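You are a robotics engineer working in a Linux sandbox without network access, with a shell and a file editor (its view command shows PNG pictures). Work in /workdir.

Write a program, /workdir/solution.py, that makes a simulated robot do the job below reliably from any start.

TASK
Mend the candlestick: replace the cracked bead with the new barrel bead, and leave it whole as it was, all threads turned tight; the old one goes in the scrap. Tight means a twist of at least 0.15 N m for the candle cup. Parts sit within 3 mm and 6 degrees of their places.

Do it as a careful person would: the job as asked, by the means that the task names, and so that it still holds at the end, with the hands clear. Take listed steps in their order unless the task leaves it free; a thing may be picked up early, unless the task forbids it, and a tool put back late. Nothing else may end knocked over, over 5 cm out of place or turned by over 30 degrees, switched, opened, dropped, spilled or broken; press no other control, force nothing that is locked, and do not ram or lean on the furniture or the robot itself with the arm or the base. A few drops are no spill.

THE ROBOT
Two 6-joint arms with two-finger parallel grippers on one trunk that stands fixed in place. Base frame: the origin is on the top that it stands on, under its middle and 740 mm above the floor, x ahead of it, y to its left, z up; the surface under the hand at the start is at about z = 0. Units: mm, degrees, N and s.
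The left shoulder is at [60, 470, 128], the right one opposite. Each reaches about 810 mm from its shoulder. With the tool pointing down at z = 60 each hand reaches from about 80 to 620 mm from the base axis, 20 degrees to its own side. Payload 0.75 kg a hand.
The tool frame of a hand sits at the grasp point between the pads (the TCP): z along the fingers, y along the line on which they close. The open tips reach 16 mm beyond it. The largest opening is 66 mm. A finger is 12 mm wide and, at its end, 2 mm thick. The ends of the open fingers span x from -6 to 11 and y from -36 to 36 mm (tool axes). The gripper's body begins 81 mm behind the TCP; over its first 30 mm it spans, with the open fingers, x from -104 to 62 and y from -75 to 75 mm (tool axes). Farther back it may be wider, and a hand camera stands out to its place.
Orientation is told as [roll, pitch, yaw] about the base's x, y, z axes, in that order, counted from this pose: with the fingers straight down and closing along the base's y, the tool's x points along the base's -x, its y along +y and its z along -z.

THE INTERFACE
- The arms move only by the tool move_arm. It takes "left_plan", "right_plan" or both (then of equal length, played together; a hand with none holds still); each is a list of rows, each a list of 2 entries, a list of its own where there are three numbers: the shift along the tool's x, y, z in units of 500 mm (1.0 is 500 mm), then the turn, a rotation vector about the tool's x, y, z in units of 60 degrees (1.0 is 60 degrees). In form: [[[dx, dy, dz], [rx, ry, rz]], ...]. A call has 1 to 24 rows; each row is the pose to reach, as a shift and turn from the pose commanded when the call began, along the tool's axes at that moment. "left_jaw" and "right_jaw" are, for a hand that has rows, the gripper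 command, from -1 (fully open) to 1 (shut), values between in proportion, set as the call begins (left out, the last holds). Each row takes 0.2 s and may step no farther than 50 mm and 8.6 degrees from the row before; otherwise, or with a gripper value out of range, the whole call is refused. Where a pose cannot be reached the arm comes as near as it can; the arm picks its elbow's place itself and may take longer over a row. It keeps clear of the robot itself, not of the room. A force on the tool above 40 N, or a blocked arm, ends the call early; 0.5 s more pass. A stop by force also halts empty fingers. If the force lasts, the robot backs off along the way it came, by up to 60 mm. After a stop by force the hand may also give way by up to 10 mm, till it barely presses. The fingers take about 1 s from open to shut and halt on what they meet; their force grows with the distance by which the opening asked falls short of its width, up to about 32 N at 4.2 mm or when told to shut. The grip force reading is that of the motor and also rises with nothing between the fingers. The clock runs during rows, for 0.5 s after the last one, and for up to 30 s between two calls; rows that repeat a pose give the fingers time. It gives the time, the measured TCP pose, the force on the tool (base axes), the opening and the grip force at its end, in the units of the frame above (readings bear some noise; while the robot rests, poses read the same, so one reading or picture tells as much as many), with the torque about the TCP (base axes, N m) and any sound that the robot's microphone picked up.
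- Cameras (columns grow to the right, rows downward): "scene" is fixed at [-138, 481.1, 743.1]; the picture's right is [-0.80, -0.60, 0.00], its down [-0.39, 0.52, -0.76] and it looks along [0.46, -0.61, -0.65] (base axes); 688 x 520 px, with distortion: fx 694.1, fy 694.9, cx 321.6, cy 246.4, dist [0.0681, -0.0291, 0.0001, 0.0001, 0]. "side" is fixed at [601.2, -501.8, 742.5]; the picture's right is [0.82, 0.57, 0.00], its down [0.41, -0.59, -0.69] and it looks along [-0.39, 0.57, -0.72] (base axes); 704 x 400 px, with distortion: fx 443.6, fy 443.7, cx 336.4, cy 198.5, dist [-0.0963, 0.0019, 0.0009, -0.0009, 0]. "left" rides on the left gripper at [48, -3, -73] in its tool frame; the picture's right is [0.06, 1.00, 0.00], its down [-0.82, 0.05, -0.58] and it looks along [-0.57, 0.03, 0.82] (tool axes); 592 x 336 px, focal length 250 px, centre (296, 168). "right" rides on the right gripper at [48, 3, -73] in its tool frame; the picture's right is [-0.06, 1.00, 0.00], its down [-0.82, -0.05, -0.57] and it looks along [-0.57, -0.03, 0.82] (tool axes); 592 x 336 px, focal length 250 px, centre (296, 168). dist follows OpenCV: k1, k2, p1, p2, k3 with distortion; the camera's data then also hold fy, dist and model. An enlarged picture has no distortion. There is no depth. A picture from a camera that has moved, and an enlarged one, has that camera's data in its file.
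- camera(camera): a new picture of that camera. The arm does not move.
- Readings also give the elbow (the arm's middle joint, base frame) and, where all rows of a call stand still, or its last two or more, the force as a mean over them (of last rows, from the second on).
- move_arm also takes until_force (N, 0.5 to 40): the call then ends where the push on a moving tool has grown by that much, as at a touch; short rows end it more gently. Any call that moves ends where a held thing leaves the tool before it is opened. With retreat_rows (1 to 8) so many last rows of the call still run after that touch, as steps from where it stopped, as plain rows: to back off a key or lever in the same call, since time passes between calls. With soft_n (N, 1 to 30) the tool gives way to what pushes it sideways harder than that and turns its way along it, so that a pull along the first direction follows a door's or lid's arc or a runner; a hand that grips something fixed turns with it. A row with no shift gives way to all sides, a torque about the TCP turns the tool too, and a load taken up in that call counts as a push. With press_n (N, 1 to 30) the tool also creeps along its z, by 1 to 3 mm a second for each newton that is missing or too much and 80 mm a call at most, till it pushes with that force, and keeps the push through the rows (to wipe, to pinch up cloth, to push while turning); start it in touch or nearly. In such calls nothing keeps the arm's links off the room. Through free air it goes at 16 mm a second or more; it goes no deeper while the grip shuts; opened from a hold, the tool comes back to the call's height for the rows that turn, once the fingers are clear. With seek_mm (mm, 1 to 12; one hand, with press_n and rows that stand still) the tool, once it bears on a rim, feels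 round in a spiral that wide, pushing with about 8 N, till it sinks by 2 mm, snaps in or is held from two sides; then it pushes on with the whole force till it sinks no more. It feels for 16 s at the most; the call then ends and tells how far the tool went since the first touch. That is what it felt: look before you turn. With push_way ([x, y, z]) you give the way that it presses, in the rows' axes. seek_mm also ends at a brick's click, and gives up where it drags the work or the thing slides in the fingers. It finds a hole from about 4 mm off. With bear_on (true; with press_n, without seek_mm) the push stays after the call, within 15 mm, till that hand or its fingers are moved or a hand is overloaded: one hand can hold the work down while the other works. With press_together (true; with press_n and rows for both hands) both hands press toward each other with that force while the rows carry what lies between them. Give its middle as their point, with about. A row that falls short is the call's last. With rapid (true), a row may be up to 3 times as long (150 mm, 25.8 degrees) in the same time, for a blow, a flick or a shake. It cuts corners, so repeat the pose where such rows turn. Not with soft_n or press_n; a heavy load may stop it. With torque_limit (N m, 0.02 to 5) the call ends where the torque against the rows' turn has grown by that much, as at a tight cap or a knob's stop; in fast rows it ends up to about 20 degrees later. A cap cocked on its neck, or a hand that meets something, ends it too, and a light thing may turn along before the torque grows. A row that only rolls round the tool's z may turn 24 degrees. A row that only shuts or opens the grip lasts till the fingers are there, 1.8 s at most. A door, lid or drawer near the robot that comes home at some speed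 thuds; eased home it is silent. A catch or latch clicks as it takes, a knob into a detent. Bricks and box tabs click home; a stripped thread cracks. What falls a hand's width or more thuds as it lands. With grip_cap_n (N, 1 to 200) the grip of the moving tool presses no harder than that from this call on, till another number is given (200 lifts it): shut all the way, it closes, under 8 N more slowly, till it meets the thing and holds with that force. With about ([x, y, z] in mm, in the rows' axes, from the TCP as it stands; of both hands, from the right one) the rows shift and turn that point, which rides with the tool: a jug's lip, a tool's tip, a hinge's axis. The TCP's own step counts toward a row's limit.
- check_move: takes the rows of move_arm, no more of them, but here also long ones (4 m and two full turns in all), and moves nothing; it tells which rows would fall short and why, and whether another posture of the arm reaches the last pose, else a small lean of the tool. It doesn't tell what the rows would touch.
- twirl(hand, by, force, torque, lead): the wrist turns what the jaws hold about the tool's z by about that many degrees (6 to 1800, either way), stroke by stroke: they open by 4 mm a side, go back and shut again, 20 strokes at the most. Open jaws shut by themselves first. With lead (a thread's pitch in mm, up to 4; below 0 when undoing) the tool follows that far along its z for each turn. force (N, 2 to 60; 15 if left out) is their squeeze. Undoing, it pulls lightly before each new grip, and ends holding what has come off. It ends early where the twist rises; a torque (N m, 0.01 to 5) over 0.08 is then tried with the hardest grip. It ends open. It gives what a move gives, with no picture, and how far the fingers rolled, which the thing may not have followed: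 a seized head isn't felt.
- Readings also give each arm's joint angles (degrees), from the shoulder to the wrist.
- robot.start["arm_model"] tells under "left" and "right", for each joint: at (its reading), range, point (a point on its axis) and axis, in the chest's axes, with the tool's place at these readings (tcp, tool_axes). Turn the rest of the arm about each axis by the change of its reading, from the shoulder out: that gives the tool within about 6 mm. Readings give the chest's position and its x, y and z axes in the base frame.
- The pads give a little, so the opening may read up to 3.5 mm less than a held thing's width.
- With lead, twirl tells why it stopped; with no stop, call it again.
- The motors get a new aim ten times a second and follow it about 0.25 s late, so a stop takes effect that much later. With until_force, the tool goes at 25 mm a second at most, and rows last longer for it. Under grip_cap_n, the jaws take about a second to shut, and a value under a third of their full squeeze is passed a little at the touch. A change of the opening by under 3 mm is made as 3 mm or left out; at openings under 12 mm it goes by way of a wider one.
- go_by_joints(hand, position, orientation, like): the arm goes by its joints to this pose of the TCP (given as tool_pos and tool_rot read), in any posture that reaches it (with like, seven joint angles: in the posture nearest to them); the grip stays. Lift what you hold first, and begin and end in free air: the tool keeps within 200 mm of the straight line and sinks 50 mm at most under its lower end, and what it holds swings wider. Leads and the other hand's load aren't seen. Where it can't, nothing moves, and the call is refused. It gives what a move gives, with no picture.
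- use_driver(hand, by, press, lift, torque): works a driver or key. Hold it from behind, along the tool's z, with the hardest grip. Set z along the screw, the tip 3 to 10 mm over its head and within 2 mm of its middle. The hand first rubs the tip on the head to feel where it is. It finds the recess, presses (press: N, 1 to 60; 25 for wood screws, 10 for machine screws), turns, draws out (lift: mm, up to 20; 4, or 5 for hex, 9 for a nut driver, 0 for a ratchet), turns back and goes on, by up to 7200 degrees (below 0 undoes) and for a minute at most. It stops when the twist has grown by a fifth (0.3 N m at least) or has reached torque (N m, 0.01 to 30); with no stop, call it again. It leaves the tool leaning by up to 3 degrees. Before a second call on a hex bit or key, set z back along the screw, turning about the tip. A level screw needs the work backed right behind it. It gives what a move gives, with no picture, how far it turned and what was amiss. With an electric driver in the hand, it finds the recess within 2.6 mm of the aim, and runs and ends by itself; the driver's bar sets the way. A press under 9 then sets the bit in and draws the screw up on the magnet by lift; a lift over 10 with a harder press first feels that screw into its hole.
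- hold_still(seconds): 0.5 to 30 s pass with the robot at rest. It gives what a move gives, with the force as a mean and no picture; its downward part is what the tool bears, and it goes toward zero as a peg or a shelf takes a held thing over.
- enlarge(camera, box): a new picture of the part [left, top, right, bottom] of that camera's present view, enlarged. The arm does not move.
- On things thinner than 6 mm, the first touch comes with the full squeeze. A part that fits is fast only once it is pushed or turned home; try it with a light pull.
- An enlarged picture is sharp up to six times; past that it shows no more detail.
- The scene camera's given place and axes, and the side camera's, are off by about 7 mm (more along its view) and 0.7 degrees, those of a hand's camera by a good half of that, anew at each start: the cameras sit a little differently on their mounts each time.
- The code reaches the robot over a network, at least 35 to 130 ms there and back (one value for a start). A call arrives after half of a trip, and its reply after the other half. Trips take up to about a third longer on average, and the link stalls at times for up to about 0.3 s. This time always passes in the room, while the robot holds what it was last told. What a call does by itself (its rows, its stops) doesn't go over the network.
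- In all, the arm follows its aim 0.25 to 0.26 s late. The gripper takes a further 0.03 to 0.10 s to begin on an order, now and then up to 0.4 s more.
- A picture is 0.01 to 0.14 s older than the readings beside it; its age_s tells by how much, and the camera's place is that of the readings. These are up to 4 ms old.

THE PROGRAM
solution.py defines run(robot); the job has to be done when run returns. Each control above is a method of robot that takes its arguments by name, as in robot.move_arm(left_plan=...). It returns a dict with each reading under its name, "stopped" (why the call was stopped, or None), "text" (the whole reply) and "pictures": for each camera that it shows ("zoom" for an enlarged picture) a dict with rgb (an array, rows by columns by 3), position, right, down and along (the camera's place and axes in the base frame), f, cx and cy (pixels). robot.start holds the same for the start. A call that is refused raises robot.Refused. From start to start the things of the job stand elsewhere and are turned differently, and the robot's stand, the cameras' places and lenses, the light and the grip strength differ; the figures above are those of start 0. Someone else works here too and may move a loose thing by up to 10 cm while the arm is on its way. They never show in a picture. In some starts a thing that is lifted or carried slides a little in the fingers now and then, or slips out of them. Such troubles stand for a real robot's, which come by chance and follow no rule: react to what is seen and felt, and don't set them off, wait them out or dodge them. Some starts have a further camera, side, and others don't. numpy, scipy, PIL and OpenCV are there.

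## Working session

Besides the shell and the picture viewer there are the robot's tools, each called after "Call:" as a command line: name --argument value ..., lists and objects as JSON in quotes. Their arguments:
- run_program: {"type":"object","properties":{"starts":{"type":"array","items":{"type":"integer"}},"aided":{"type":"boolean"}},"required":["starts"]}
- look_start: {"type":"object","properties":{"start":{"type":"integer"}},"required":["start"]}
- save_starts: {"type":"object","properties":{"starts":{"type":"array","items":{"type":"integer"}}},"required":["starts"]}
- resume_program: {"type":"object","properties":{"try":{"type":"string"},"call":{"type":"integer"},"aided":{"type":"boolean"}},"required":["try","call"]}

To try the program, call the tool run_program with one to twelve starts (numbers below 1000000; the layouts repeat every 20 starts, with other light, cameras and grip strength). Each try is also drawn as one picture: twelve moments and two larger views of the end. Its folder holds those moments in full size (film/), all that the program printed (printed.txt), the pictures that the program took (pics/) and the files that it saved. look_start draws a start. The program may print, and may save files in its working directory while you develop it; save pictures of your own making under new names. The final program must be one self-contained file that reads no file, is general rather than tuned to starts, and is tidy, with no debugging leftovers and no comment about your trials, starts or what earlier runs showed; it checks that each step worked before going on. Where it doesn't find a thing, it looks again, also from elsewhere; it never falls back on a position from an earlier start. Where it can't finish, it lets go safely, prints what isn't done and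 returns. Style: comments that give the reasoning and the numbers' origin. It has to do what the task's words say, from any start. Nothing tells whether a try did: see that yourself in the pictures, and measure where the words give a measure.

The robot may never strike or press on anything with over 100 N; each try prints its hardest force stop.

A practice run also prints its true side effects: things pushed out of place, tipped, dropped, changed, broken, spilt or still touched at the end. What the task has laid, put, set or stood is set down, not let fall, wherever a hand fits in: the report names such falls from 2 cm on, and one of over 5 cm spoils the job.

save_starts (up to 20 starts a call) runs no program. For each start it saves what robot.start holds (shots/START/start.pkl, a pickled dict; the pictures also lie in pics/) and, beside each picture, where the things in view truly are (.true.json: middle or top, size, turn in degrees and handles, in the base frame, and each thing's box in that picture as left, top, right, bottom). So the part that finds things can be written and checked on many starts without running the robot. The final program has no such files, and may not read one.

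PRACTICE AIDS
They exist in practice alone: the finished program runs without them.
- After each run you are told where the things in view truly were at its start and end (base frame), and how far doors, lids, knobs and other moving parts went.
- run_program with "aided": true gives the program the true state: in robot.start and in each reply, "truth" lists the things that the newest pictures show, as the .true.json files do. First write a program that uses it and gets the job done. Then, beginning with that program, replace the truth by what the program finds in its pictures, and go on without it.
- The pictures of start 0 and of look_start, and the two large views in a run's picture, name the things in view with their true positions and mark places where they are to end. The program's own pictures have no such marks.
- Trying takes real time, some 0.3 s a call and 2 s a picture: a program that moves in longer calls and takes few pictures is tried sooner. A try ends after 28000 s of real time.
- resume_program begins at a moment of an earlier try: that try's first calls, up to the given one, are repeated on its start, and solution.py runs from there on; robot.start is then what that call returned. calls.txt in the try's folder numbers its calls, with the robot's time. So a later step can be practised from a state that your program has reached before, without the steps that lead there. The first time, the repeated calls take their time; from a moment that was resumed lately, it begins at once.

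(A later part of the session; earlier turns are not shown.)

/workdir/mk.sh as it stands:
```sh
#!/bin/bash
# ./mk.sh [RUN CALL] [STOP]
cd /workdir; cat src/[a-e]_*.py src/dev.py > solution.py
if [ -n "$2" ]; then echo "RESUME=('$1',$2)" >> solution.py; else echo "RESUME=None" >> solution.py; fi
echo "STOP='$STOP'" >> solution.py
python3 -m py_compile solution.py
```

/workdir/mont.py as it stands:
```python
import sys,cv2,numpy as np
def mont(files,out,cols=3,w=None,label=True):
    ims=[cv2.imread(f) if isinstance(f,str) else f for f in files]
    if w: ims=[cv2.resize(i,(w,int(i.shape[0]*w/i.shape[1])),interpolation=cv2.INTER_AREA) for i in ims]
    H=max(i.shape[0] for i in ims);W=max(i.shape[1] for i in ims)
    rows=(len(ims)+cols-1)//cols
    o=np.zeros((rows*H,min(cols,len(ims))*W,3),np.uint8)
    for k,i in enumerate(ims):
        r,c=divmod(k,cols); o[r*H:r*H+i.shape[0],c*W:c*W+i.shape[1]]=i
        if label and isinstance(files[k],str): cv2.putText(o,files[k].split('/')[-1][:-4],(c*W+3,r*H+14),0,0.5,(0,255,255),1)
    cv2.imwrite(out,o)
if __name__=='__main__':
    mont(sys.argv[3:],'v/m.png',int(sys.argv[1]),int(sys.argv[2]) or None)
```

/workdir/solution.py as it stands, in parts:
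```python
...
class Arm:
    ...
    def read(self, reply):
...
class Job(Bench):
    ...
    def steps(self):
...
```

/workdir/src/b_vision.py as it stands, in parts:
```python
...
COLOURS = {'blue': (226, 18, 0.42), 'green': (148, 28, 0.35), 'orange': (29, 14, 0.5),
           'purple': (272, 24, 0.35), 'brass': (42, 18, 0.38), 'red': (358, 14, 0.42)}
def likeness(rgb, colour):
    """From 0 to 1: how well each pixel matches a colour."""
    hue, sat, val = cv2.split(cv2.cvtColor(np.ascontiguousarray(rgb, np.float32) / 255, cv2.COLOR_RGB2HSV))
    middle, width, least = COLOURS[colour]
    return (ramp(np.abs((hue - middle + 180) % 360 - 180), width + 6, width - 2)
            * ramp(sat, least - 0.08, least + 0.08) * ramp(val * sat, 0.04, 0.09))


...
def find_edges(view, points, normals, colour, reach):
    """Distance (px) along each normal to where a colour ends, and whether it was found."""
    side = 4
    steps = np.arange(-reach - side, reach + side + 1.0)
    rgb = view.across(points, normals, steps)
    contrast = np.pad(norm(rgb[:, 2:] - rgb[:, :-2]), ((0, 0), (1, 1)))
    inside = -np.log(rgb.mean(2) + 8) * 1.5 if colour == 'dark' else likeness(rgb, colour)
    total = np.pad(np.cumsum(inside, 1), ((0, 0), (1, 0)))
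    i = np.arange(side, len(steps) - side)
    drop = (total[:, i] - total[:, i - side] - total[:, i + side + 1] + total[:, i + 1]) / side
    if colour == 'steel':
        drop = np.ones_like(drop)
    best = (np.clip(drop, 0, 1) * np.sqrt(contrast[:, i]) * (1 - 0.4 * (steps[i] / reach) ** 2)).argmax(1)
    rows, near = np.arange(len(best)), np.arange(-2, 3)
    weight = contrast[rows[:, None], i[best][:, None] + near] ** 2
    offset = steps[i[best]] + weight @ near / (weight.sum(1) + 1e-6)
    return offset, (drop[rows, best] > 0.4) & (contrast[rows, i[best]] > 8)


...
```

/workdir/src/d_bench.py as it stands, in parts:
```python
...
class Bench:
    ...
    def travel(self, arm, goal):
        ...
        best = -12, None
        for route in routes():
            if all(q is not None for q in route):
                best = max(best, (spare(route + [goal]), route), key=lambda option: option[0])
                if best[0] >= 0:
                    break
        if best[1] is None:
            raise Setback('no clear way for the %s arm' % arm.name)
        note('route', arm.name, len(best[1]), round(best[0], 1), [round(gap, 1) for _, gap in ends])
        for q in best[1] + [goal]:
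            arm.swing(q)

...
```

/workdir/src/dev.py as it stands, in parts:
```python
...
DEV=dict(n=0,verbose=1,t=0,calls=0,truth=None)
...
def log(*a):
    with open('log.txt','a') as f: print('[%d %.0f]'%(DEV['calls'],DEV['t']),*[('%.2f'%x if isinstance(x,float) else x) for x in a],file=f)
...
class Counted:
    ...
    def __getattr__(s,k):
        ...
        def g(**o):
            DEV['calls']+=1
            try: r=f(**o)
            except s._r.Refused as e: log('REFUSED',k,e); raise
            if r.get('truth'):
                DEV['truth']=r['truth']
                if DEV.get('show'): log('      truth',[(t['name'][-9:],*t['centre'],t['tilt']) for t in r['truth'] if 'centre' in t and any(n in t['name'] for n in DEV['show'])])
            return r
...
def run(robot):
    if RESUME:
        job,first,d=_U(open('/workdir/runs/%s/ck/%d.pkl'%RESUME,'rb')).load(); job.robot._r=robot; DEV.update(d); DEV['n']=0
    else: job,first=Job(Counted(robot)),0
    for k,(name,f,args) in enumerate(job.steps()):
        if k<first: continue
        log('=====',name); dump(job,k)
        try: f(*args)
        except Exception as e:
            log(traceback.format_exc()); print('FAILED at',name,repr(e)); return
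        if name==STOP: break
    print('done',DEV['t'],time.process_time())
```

```bash
cd /workdir && wc -l src/*.py; d=runs/014_start9/dbg; python3 mont.py 3 0 $d/015.jpg $d/016.jpg $d/021.jpg $d/022.jpg $d/023.jpg $d/024.jpg $d/025.jpg $d/026.jpg $d/027.jpg; grep "^\[9[3-9]\|^\[10[0-2]" runs/014_start9/log.txt | grep mv | cut -c1-150
```

```text
  256 src/a_geom.py
  323 src/b_vision.py
   58 src/b_wplan.py
  279 src/c_arm.py
  292 src/d_bench.py
   67 src/dev.py
  374 src/e_job.py
 1649 total
[93 147]     mv r [304.7 -91.5 205.7] lean 0.2 F [4.8, 7.4, 2.2] Tz -0.06 w 52.00 lag [-0.4  1.7  0.3 -0.2  0.1  0.3] 
[94 148]     mv r [304.3 -91.5 205.7] lean 0.2 F [4.7, 5.3, -0.1] Tz 0.06 w 28.60 lag [-0.4  1.7  0.3 -0.1  0.1  0.2] 
[95 150]     mv r [303.5 -91.3 226.1] lean 0.4 F [-2.0, -5.0, -4.1] Tz 0.01 w 27.90 lag [-0.2  0.5  1.4 -0.3 -0.3  0.1] 
[96 153]     mv r [302.7 -90.8 314.7] lean 0.3 F [-5.0, -8.2, -7.5] Tz 0.02 w 27.90 lag [-0.2 -0.2  2.4 -0.2 -0.9  0.1] 
[97 156]     mv r [ 372.0 -239.6   73.2] lean 0.4 F [5.5, 3.8, -2.0] Tz -0.09 w 27.90 lag [ 0.5  1.6  0.1 -0.3  0.3  0.4] 
[99 158]     mv r [ 372.0 -240.5   60.7] lean 1.3 F [0.4, 0.9, 1.0] Tz -0.06 w 27.90 lag [ 0.3  0.5  0.0 -0.1  0.3 -0.1] 
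[100 160]     mv r [ 373.3 -239.9   56.7] lean 1.4 F [1.9, 0.0, 10.4] Tz 0.11 w 27.90 lag [-0.2  0.3 -0.3 -0.3  0.5  0.1] 
[101 161]     mv r [ 371.5 -240.4   54.2] lean 1.3 F [0.0, 0.4, 2.1] Tz -0.06 w 47.90 lag [-0.2  0.4  0.2 -0.1  0.1 -0.0] 
[102 163]     mv r [ 373.1 -239.9   98.5] lean 1.5 F [0.9, 0.0, -3.4] Tz 0.04 w 47.90 lag [ 0.4  1.6  0.8 -0.0  0.0 -0.1] 
```

View /workdir/v/m.png

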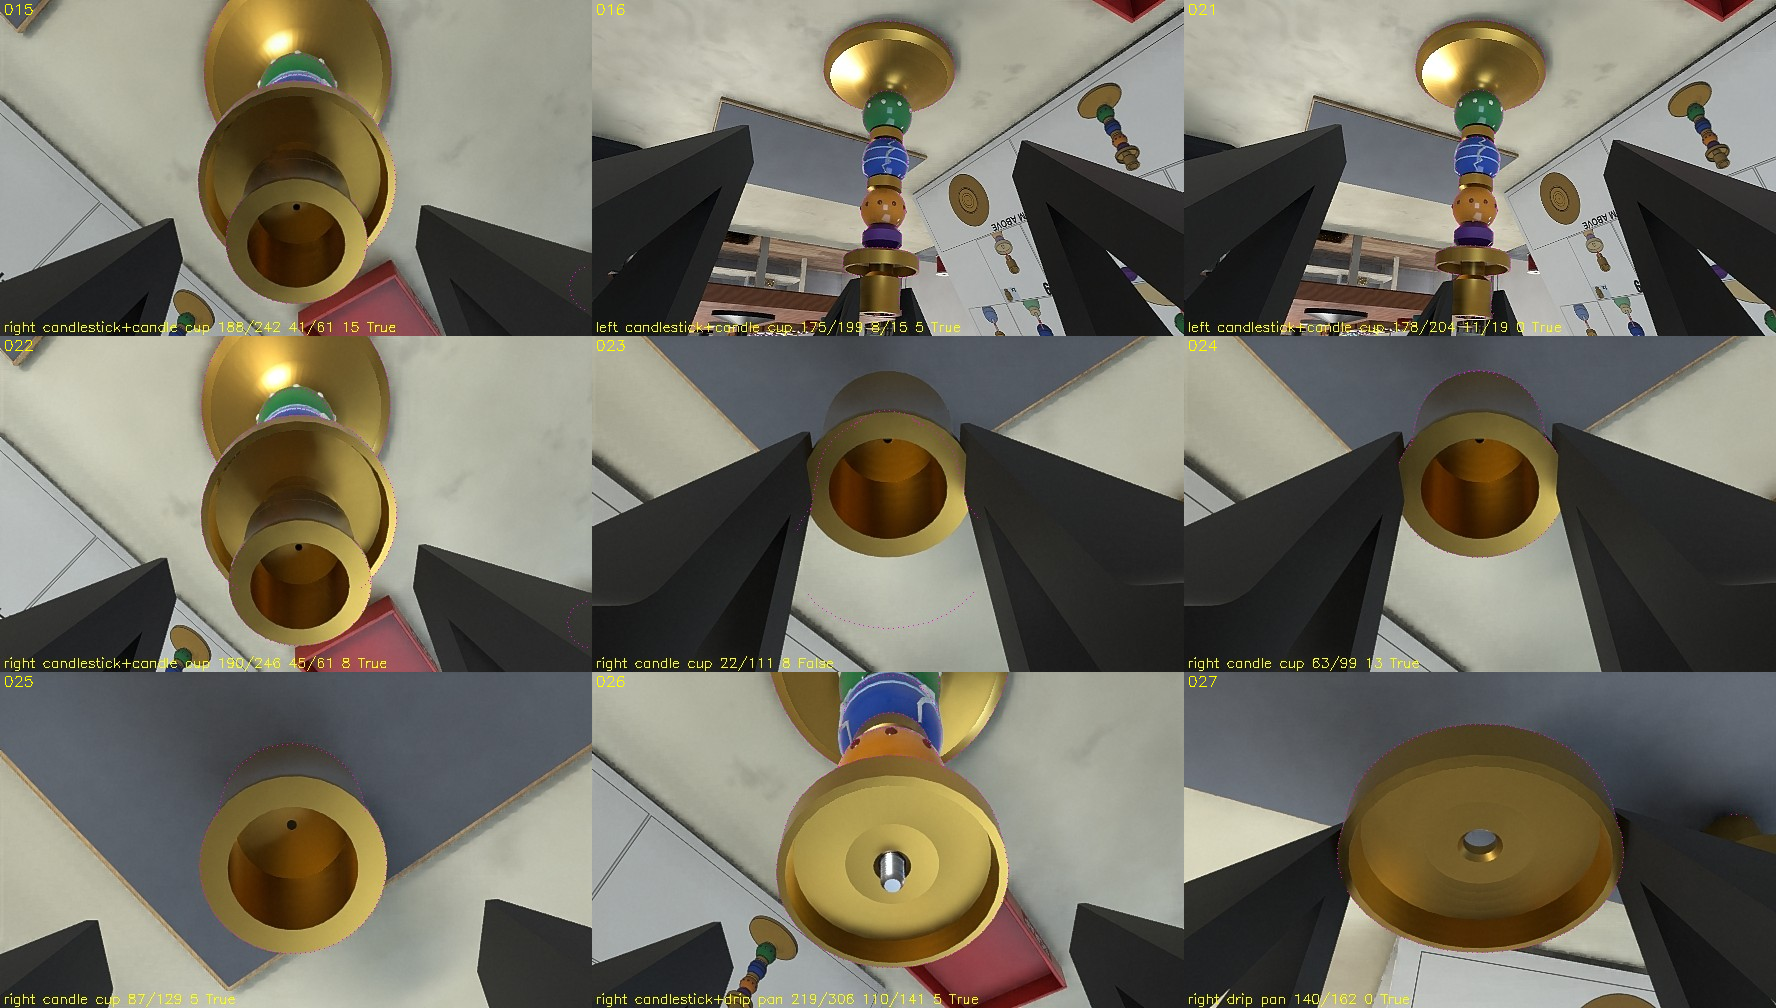

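```bash
cd /workdir && python3 - <<'EOF'
def sub(path,old,new,count=1):
    s=open(path).read(); assert old in s,(path,old); open(path,'w').write(s.replace(old,new,count))
sub('src/b_vision.py',"""    inside = -np.log(rgb.mean(2) + 8) * 1.5 if colour == 'dark' else likeness(rgb, colour)
""","""    inside = likeness(rgb, colour) if colour in COLOURS else -np.log(rgb.mean(2) + 8) * 1.5
""")
sub('src/dev.py',"""            if r.get('truth'):
""","""            if k=='move_arm' and DEV.get('spy'): g2=s.camera(camera=DEV['spy'])
            if r.get('truth') and k!='move_arm':
""")
sub('src/dev.py',"    for k,(name,f,args) in enumerate(job.steps()):","    DEV.update(EXTRA)\n    for k,(name,f,args) in enumerate(job.steps()):")
sub('src/d_bench.py',"[round(gap, 1) for _, gap in ends]","[int(gap) for _, gap in ends]")
sub('mk.sh','python3 -m','echo "EXTRA=dict($EXTRA)" >> solution.py\npython3 -m')
EOF
STOP='off candle cup' EXTRA="spy='right',show=['cup']" ./mk.sh 014_start9 89
cat > lg.sh <<'EOF'
#!/bin/bash
# ./lg.sh RUN [pattern to drop]
grep -v "${2:-    rr\|    mv\| route }" /workdir/runs/$1*/log.txt | cut -c1-${W:-170}
EOF
chmod +x lg.sh
```

```text
(no output)
```

Call:
resume_program --try "014_start9" --call 89 --aided true

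```text
start 9: the program ran to its end; ended at 164 s after 25 calls; force stops 0; side effects: none; picture: runs/015_start9/film.png
truly, at the start (base frame, mm): green ball bead middle [305.0, -90.0, 46.0], turned -90.0 degrees; brass spacer middle [305.0, -90.0, 68.0], turned -90.0 degrees; barrel bead middle [202.0, 162.0, 15.0], turned 70.0 degrees; brass spacer middle [305.0, -90.0, 110.0], turned -90.0 degrees; orange ball bead middle [305.0, -90.0, 129.0], turned -90.0 degrees; purple cone bead middle [305.0, -90.0, 153.0], turned -90.0 degrees; drip pan middle [305.0, -90.0, 170.0], turned -90.0 degrees; candle cup middle [305.0, -90.0, 188.0], turned -90.0 degrees; cracked bead middle [305.0, -90.0, 89.0], turned -90.0 degrees; scrap top [365.0, 110.0, 4.0], turned -90.0 degrees; candlestick foot middle [305.0, -90.0, 88.0], turned -90.0 degrees; scrap tray middle [365.0, 110.0, 11.0], turned -90.0 degrees; leaflet middle [552.0, -106.0, 133.0], turned -87.0 degrees; bead board middle [300.0, -305.0, 3.0], turned -90.0 degrees
truly, at the end (base frame, mm): green ball bead middle [305.0, -90.0, 46.0], turned -90.0 degrees; brass spacer middle [305.0, -90.0, 68.0], turned -90.0 degrees; barrel bead middle [202.0, 162.0, 15.0], turned 70.0 degrees; brass spacer middle [305.0, -90.0, 110.0], turned -90.0 degrees; orange ball bead middle [305.0, -90.0, 130.0], turned -90.0 degrees; purple cone bead middle [305.0, -90.0, 153.0], turned -90.0 degrees; drip pan middle [305.0, -90.0, 170.0], turned -90.0 degrees; candle cup middle [375.0, -237.0, 26.0], turned 17.0 degrees; cracked bead middle [305.0, -90.0, 89.0], turned -90.0 degrees; scrap top [365.0, 110.0, 4.0], turned -90.0 degrees; bead board middle [300.0, -305.0, 3.0], turned -90.0 degrees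; candlestick foot middle [305.0, -90.0, 88.0], turned -90.0 degrees; leaflet middle [552.0, -106.0, 133.0], turned -87.0 degrees; scrap tray middle [365.0, 110.0, 11.0], turned -90.0 degrees; oval stone middle [193.0, 452.0, 14.0], turned -112.0 degrees; square stone middle [253.0, 452.0, 13.0], turned -101.0 degrees
done 164.1 1.453729083
```

```bash
cd /workdir && W=110 ./lg.sh 015 "    rr"
```

```text
[89 142] ===== off candle cup
[89 142] plan candle cup right 0 [ 372.0 -240.0    6.0]
[89 142] route right 0 0.10 [9, 9]
[91 142]       truth [('andle cup', 305.0, -90.0, 192.0, 0)]
[91 144]     mv r [304.7 -92.4 230.3] lean 0.0 F [-4.7, -6.2, -3.7] Tz 0.03 w 52.00 lag [ 0.3  0.2  1.4 -0.1 -
[92 144]       truth [('andle cup', 305.0, -90.0, 192.0, 0)]
[92 144]   fit [1] r ok 191/246 45/61 s9 stick [304.2 -91.5   0.0] 0.0; e cup [304.7 -90.9 170.9] 0.0
[94 144]       truth [('andle cup', 305.0, -90.0, 192.0, 0)]
[94 146]     mv r [305.5 -91.9 216.2] lean 0.1 F [5.1, 6.1, 3.5] Tz 0.04 w 52.00 lag [-0.4  1.7  0.1 -0.1  0.1
[96 146]       truth [('andle cup', 305.0, -90.0, 192.0, 0)]
[96 147]     mv r [304.5 -91.1 206.5] lean 0.2 F [5.2, 7.0, 2.5] Tz -0.09 w 52.00 lag [-0.3  1.8 -0.0 -0.2  0.
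[96 147] reached candle cup [-0.2 -0.2  0.6]
[98 147]       truth [('andle cup', 305.0, -90.0, 192.0, 0)]
[98 149]     mv r [304.2 -91.1 206.4] lean 0.2 F [5.2, 6.4, 1.7] Tz -0.03 w 28.60 lag [-0.3  1.7  0.0 -0.1  0.
[100 149]       truth [('andle cup', 305.0, -90.0, 196.0, 0)]
[100 151]     mv r [304.1 -90.9 226.2] lean 0.4 F [-3.0, -4.8, -3.6] Tz 0.06 w 28.30 lag [-0.3  0.6  1.4 -0.3 
[100 151] route right 1 2.30 [13, 27]
[102 151]       truth [('andle cup', 304.0, -89.0, 284.0, 0)]
[102 153]     mv r [303.9 -89.6 315.0] lean 0.4 F [-4.9, -8.9, -8.1] Tz -0.01 w 28.30 lag [-0.3  0.4  1.3 -0.1
[104 153]       truth [('andle cup', 374.0, -237.0, 42.0, 1)]
[104 157]     mv r [ 371.5 -240.1   73.2] lean 0.5 F [4.8, 4.8, -1.7] Tz -0.09 w 28.10 lag [ 0.4  1.7 -0.1 -0.
[105 157]       truth [('andle cup', 374.0, -237.0, 42.0, 1)]
[105 157]   fit [2] r BAD 24/114 s8 e cup [ 372.6 -238.1   39.1] 1.0
[105 157]   fit [3] r ok 62/100 s13 e cup [ 371.1 -241.0   22.7] 2.0
[107 157]       truth [('andle cup', 374.0, -237.0, 30.0, 1)]
[107 159]     mv r [ 371.4 -241.3   61.8] lean 1.6 F [5.2, 3.7, -1.5] Tz 0.02 w 28.10 lag [ 0.5  1.5  0.3 -0.4
[109 159]       truth [('andle cup', 375.0, -237.0, 26.0, 1)]
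[109 160]     mv r [ 372.3 -240.6   57.5] lean 1.7 F [0.2, 0.9, 8.1] Tz 0.00 w 27.90 lag [ 0.4  0.1 -0.1 -0.2 
[109 160] down candle cup [0.8 0.5 0.9]
[111 160]       truth [('andle cup', 375.0, -237.0, 26.0, 0)]
[111 162]     mv r [ 371.3 -241.0   54.7] lean 1.8 F [-0.4, 1.4, 2.1] Tz 0.02 w 47.90 lag [ 0.4  0.3  0.3 -0.1
[113 162]       truth [('andle cup', 375.0, -237.0, 26.0, 0)]
[113 164]     mv r [ 372.1 -242.3   97.7] lean 1.8 F [-0.8, 0.2, -2.8] Tz 0.01 w 47.90 lag [ 0.3  1.6  0.8 -0.
[114 164]       truth [('andle cup', 375.0, -237.0, 26.0, 0)]
[114 164]   fit [4] r ok 88/130 s2 e cup [ 371.9 -239.3    6.0] 0.0
```

```bash
cd /workdir && wc -l src/*.py && cat mk.sh lg.sh && cat src/a_geom.py
```

```text
  256 src/a_geom.py
  323 src/b_vision.py
   58 src/b_wplan.py
  279 src/c_arm.py
  292 src/d_bench.py
   69 src/dev.py
  374 src/e_job.py
 1651 total
#!/bin/bash
# ./mk.sh [RUN CALL] [STOP]
cd /workdir; cat src/[a-e]_*.py src/dev.py > solution.py
if [ -n "$2" ]; then echo "RESUME=('$1',$2)" >> solution.py; else echo "RESUME=None" >> solution.py; fi
echo "STOP='$STOP'" >> solution.py
echo "EXTRA=dict($EXTRA)" >> solution.py
python3 -m py_compile solution.py
#!/bin/bash
# ./lg.sh RUN [pattern to drop]
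grep -v "${2:-    rr\|    mv\| route }" /workdir/runs/$1*/log.txt | cut -c1-${W:-170}
import cv2
import numpy as np

UP = np.array([0.0, 0.0, 1.0])
DEG = np.pi / 180


class Trouble(Exception):
    """A step could not be done, nor put right."""


class Setback(Exception):
    """A step went wrong in a way that a fresh look and another try may put right."""


# ---------------------------------------------------------------- geometry

def norm(v):
    return np.linalg.norm(v, axis=-1)


def unit(v):
    return v / (norm(v)[..., None] + 1e-12)


def ramp(x, zero, one):
    return np.clip((x - zero) / (one - zero), 0, 1)


def rotation(vector):
    return cv2.Rodrigues(np.asarray(vector, float))[0]


def rotvec(matrix):
    return cv2.Rodrigues(np.ascontiguousarray(matrix))[0].ravel()


def squared_up(axes):
    """The rotation nearest to three rounded axes."""
    u, _, vt = np.linalg.svd(np.array(axes, float).T)
    return u @ vt


def angle(a, b):
    return np.arccos(np.clip(unit(a) @ unit(b), -1, 1)) / DEG


def heading(v):
    return np.arctan2(v[1], v[0]) / DEG


def level(azimuth):
    return np.array([np.cos(azimuth * DEG), np.sin(azimuth * DEG), 0.0])


def from_rpy(roll, pitch, yaw):
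    """Tool axes, as columns, from the interface's three angles."""
    return (rotation([0, 0, yaw * DEG]) @ rotation([0, pitch * DEG, 0])
            @ rotation([roll * DEG, 0, 0]) @ np.diag([-1.0, 1.0, -1.0]))


def to_rpy(tool):
    m = tool @ np.diag([-1.0, 1.0, -1.0])
    return [np.arctan2(m[2, 1], m[2, 2]) / DEG, -np.arcsin(m[2, 0]) / DEG, np.arctan2(m[1, 0], m[0, 0]) / DEG]


def turn_between(a, b):
    """The least rotation that takes direction a to b."""
    return rotation(unit(np.cross(a, b)) * angle(a, b) * DEG)


def hand_axes(azimuth, lean):
    """Fingers down, leaning forward along an azimuth; the jaws close level."""
    return from_rpy(0, -lean, azimuth)


def turns_about(point, axes=np.eye(3)):
    """Twists (turn, shift at the origin) of unit turns about lines through a point."""
    return np.vstack([axes, np.cross(point, axes.T).T])


def shifts_along(axes=np.eye(3)):
    return np.vstack([np.zeros((3, 3)), axes])


# ---------------------------------------------------------------- the parts

def rounded(radius, end_radius, height, power):
    """Profile of a bead with flat ends: power 2 gives a ball, power 1 a barrel."""
    t = np.linspace(-1, 1, 11)
    r = (radius ** power - (radius ** power - end_radius ** power) * t * t) ** (1 / power)
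    return np.c_[r, (t + 1) * height / 2]


# Every part is turned about its bore. Each is given as convex pieces: a colour
# and a profile of (radius, height above the part's underside) in mm, measured
# from the parts' outlines in enlarged pictures.
SHAPES = {
    'foot': [('brass', [(56.1, 0), (56.1, 7.4), (50.5, 11.3), (14, 22)])],
    'green': [('green', rounded(20.2, 12.9, 32, 2))],
    'spacer': [('brass', [(11.5, 0), (13.35, 1.8), (13.35, 10.2), (11.5, 12)])],
    'barrel': [('blue', rounded(17.7, 12.5, 30, 1))],
    'orange': [('orange', rounded(17.0, 10.4, 27, 2))],
    'purple': [('purple', [(8.75, 0), (14.5, 6), (14.5, 14), (8.75, 20)])],
    'pan': [('brass', [(10, 0), (24.9, 2.9), (27.8, 5.1), (27.8, 14)])],
    'cup': [('brass', [(8.9, 0), (8.9, 11)]),
            ('brass', [(8.9, 11), (14.4, 15), (14.4, 35.7)]),
            ('brass', [(14.4, 35.7), (15.9, 38.4), (15.9, 40)])],
    'rod': [('steel', [(3, 0), (3, 175), (2, 176)])],
}
RING = np.array([level(a) for a in np.arange(0, 360, 6)])


class Piece:
    """A convex solid of revolution, set at a height on its body's axis."""

    def __init__(self, colour, profile, height):
        self.colour = colour
        self.r, self.z = (np.array(profile, float) + [0, height]).T
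        self.points = (self.r[:, None, None] * RING + self.z[:, None, None] * UP).reshape(-1, 3)
        # A sparser cloud, some 8 mm apart, for keeping clear of it.
        heights = np.linspace(self.z[0], self.z[-1], int((self.z[-1] - self.z[0]) / 7) + 2)
        self.skin = np.vstack([r * RING[::int(np.clip(75 / r, 2, 15))] + z * UP
                               for r, z in zip(np.interp(heights, self.z, self.r), heights)])

    def contains(self, local):
        radius = np.interp(local[..., 2], self.z, self.r, left=0, right=0)
        return local[..., 0] ** 2 + local[..., 1] ** 2 < radius ** 2


# ---------------------------------------------------------------- what is believed

class Belief:
    """One Gaussian over all that is unsure: the arms' and cameras' errors and the things' places."""

    def __init__(self):
        self.x, self.cov = np.zeros(0), np.zeros((0, 0))

    def add(self, sigma):
        slots = len(self.x) + np.arange(len(sigma))
        self.x = np.pad(self.x, (0, len(sigma)))
        self.cov = np.pad(self.cov, (0, len(sigma)))
        self.reset(slots, 0, sigma)
        return slots

    def reset(self, slots, value, sigma):
        self.x[slots] = value
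        self.cov[slots, :] = 0
        self.cov[:, slots] = 0
        self.cov[slots, slots] = np.square(sigma)

    def widen(self, slots, sigma):
        self.cov[slots, slots] += np.square(sigma)

    def spread(self, slots, twists):
        """Twists that belong to some slots, as columns of the whole state."""
        out = np.zeros((6, len(self.x)))
        out[:, slots] = twists
        return out


class Body:
    """A thing turned about its z axis. It rests in the room, or rides in a hand or on another body."""

    def __init__(self, belief, name, shapes):
        self.belief, self.name = belief, name
        self.slots = belief.add(np.ones(6))
        self.pieces = [Piece(colour, profile, height) for shape, height in shapes for colour, profile in SHAPES[shape]]
        self.skin = np.vstack([piece.skin for piece in self.pieces])
        self.height = max(piece.z[-1] for piece in self.pieces)
        self.radius = max(piece.r.max() for piece in self.pieces)
        self.axes, self.holder, self.known = np.eye(3), None, False

    def put(self, base, sigma, tilt, axes=np.eye(3), holder=None):
        """Starts afresh from a pose in the room; the sigmas are in mm and degrees."""
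        self.set_pose(base, axes, holder)
        self.belief.reset(self.slots, self.belief.x[self.slots], np.r_[np.full(3, tilt * DEG), np.ones(3) * sigma])

    def set_pose(self, base, axes, holder):
        middle = base + axes[:, 2] * self.height / 2
        if holder:
            origin, frame = holder.pose()
            middle, axes = frame.T @ (middle - origin), frame.T @ axes
        self.axes, self.holder, self.known = axes, holder, True
        self.belief.x[self.slots] = np.r_[0, 0, 0, middle]

    def hand_over(self, holder):
        """Changes what it rides with, keeping all that is known of its pose."""
        before = self.twists()
        self.set_pose(*self.pose(), holder)
        after = self.twists()
        own = after[:, self.slots].copy()
        after[:, self.slots] = 0
        change = np.eye(len(self.belief.x))
        change[self.slots] = np.linalg.solve(own, before - after)
        self.belief.cov = change @ self.belief.cov @ change.T

    def stand_at(self, z):
        """It has settled upright on a level."""
        self.axes = np.eye(3)
        self.belief.reset(self.slots[[0, 1, 2, 5]], [0, 0, 0, z + self.height / 2], [0.02 * DEG] * 3 + [0.05])

    def unsettle(self, sigma, tilt=0.0):
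        self.belief.widen(self.slots, np.r_[np.full(3, tilt * DEG), np.ones(3) * sigma])

    def pose(self):
        """The middle of the underside and the axes, in the room."""
        x = self.belief.x[self.slots]
        axes = rotation(x[:3]) @ self.axes
        base = x[3:] - axes[:, 2] * self.height / 2
        if self.holder:
            origin, frame = self.holder.pose()
            return origin + frame @ base, frame @ axes
        return base, axes

    def at(self, height=0.0):
        base, axes = self.pose()
        return base + height * axes[:, 2]

    def axis(self):
        return self.pose()[1][:, 2]

    def cloud(self):
        base, axes = self.pose()
        return base + self.skin @ axes.T

    def twists(self):
        frame = self.holder.pose()[1] if self.holder else np.eye(3)
        own = np.hstack([turns_about(self.at(self.height / 2), frame), shifts_along(frame)])
        return self.belief.spread(self.slots, own) + (self.holder.twists() if self.holder else 0)


# ---------------------------------------------------------------- the hand's shape

# Least and greatest corners, in tool axes, of the fingers' rail, the bracket,
# the wrist and the camera: the interface's spans, split up by the hand's pictures.
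HAND_BOXES = np.array([[(-30, -75, -111), (34, 75, -81)], [(-104, -38, -140), (34, 38, -81)],
                       [(-36, -42, -240), (36, 42, -111)], [(30, -22, -111), (66, 22, -62)]], float)
FINGER_TIP = 16.0


def hand_distance(points, opening, boxes=HAND_BOXES):
    """How far points (tool axes) are from the hand. Each finger is a wedge."""
    back, out = FINGER_TIP - points[..., 2], abs(points[..., 1]) - opening / 2
    distance = np.max([-back, back - 97, -out, 0.92 * (out - np.clip(2 + 0.42 * back, 2, 25)),
                       0.93 * (abs(points[..., 0] - 2.5) - np.clip(8.5 + 0.36 * back, 8.5, 28))], 0)
    for low, high in boxes:
        distance = np.minimum(distance, norm(np.maximum(np.maximum(low - points, points - high), 0)))
    return distance


def hand_corners(opening):
    boxes = [(box[i, 0], box[j, 1], box[k, 2]) for box in HAND_BOXES for i, j, k in np.ndindex(2, 2, 2)]
    fingers = [(2.5 + i * half, j * (opening / 2 + thick), z)
               for half, thick, z in ((28, 25, -38), (8.5, 2, FINGER_TIP)) for i in (-1, 1) for j in (-1, 1)]
    return np.array(boxes + fingers)
```

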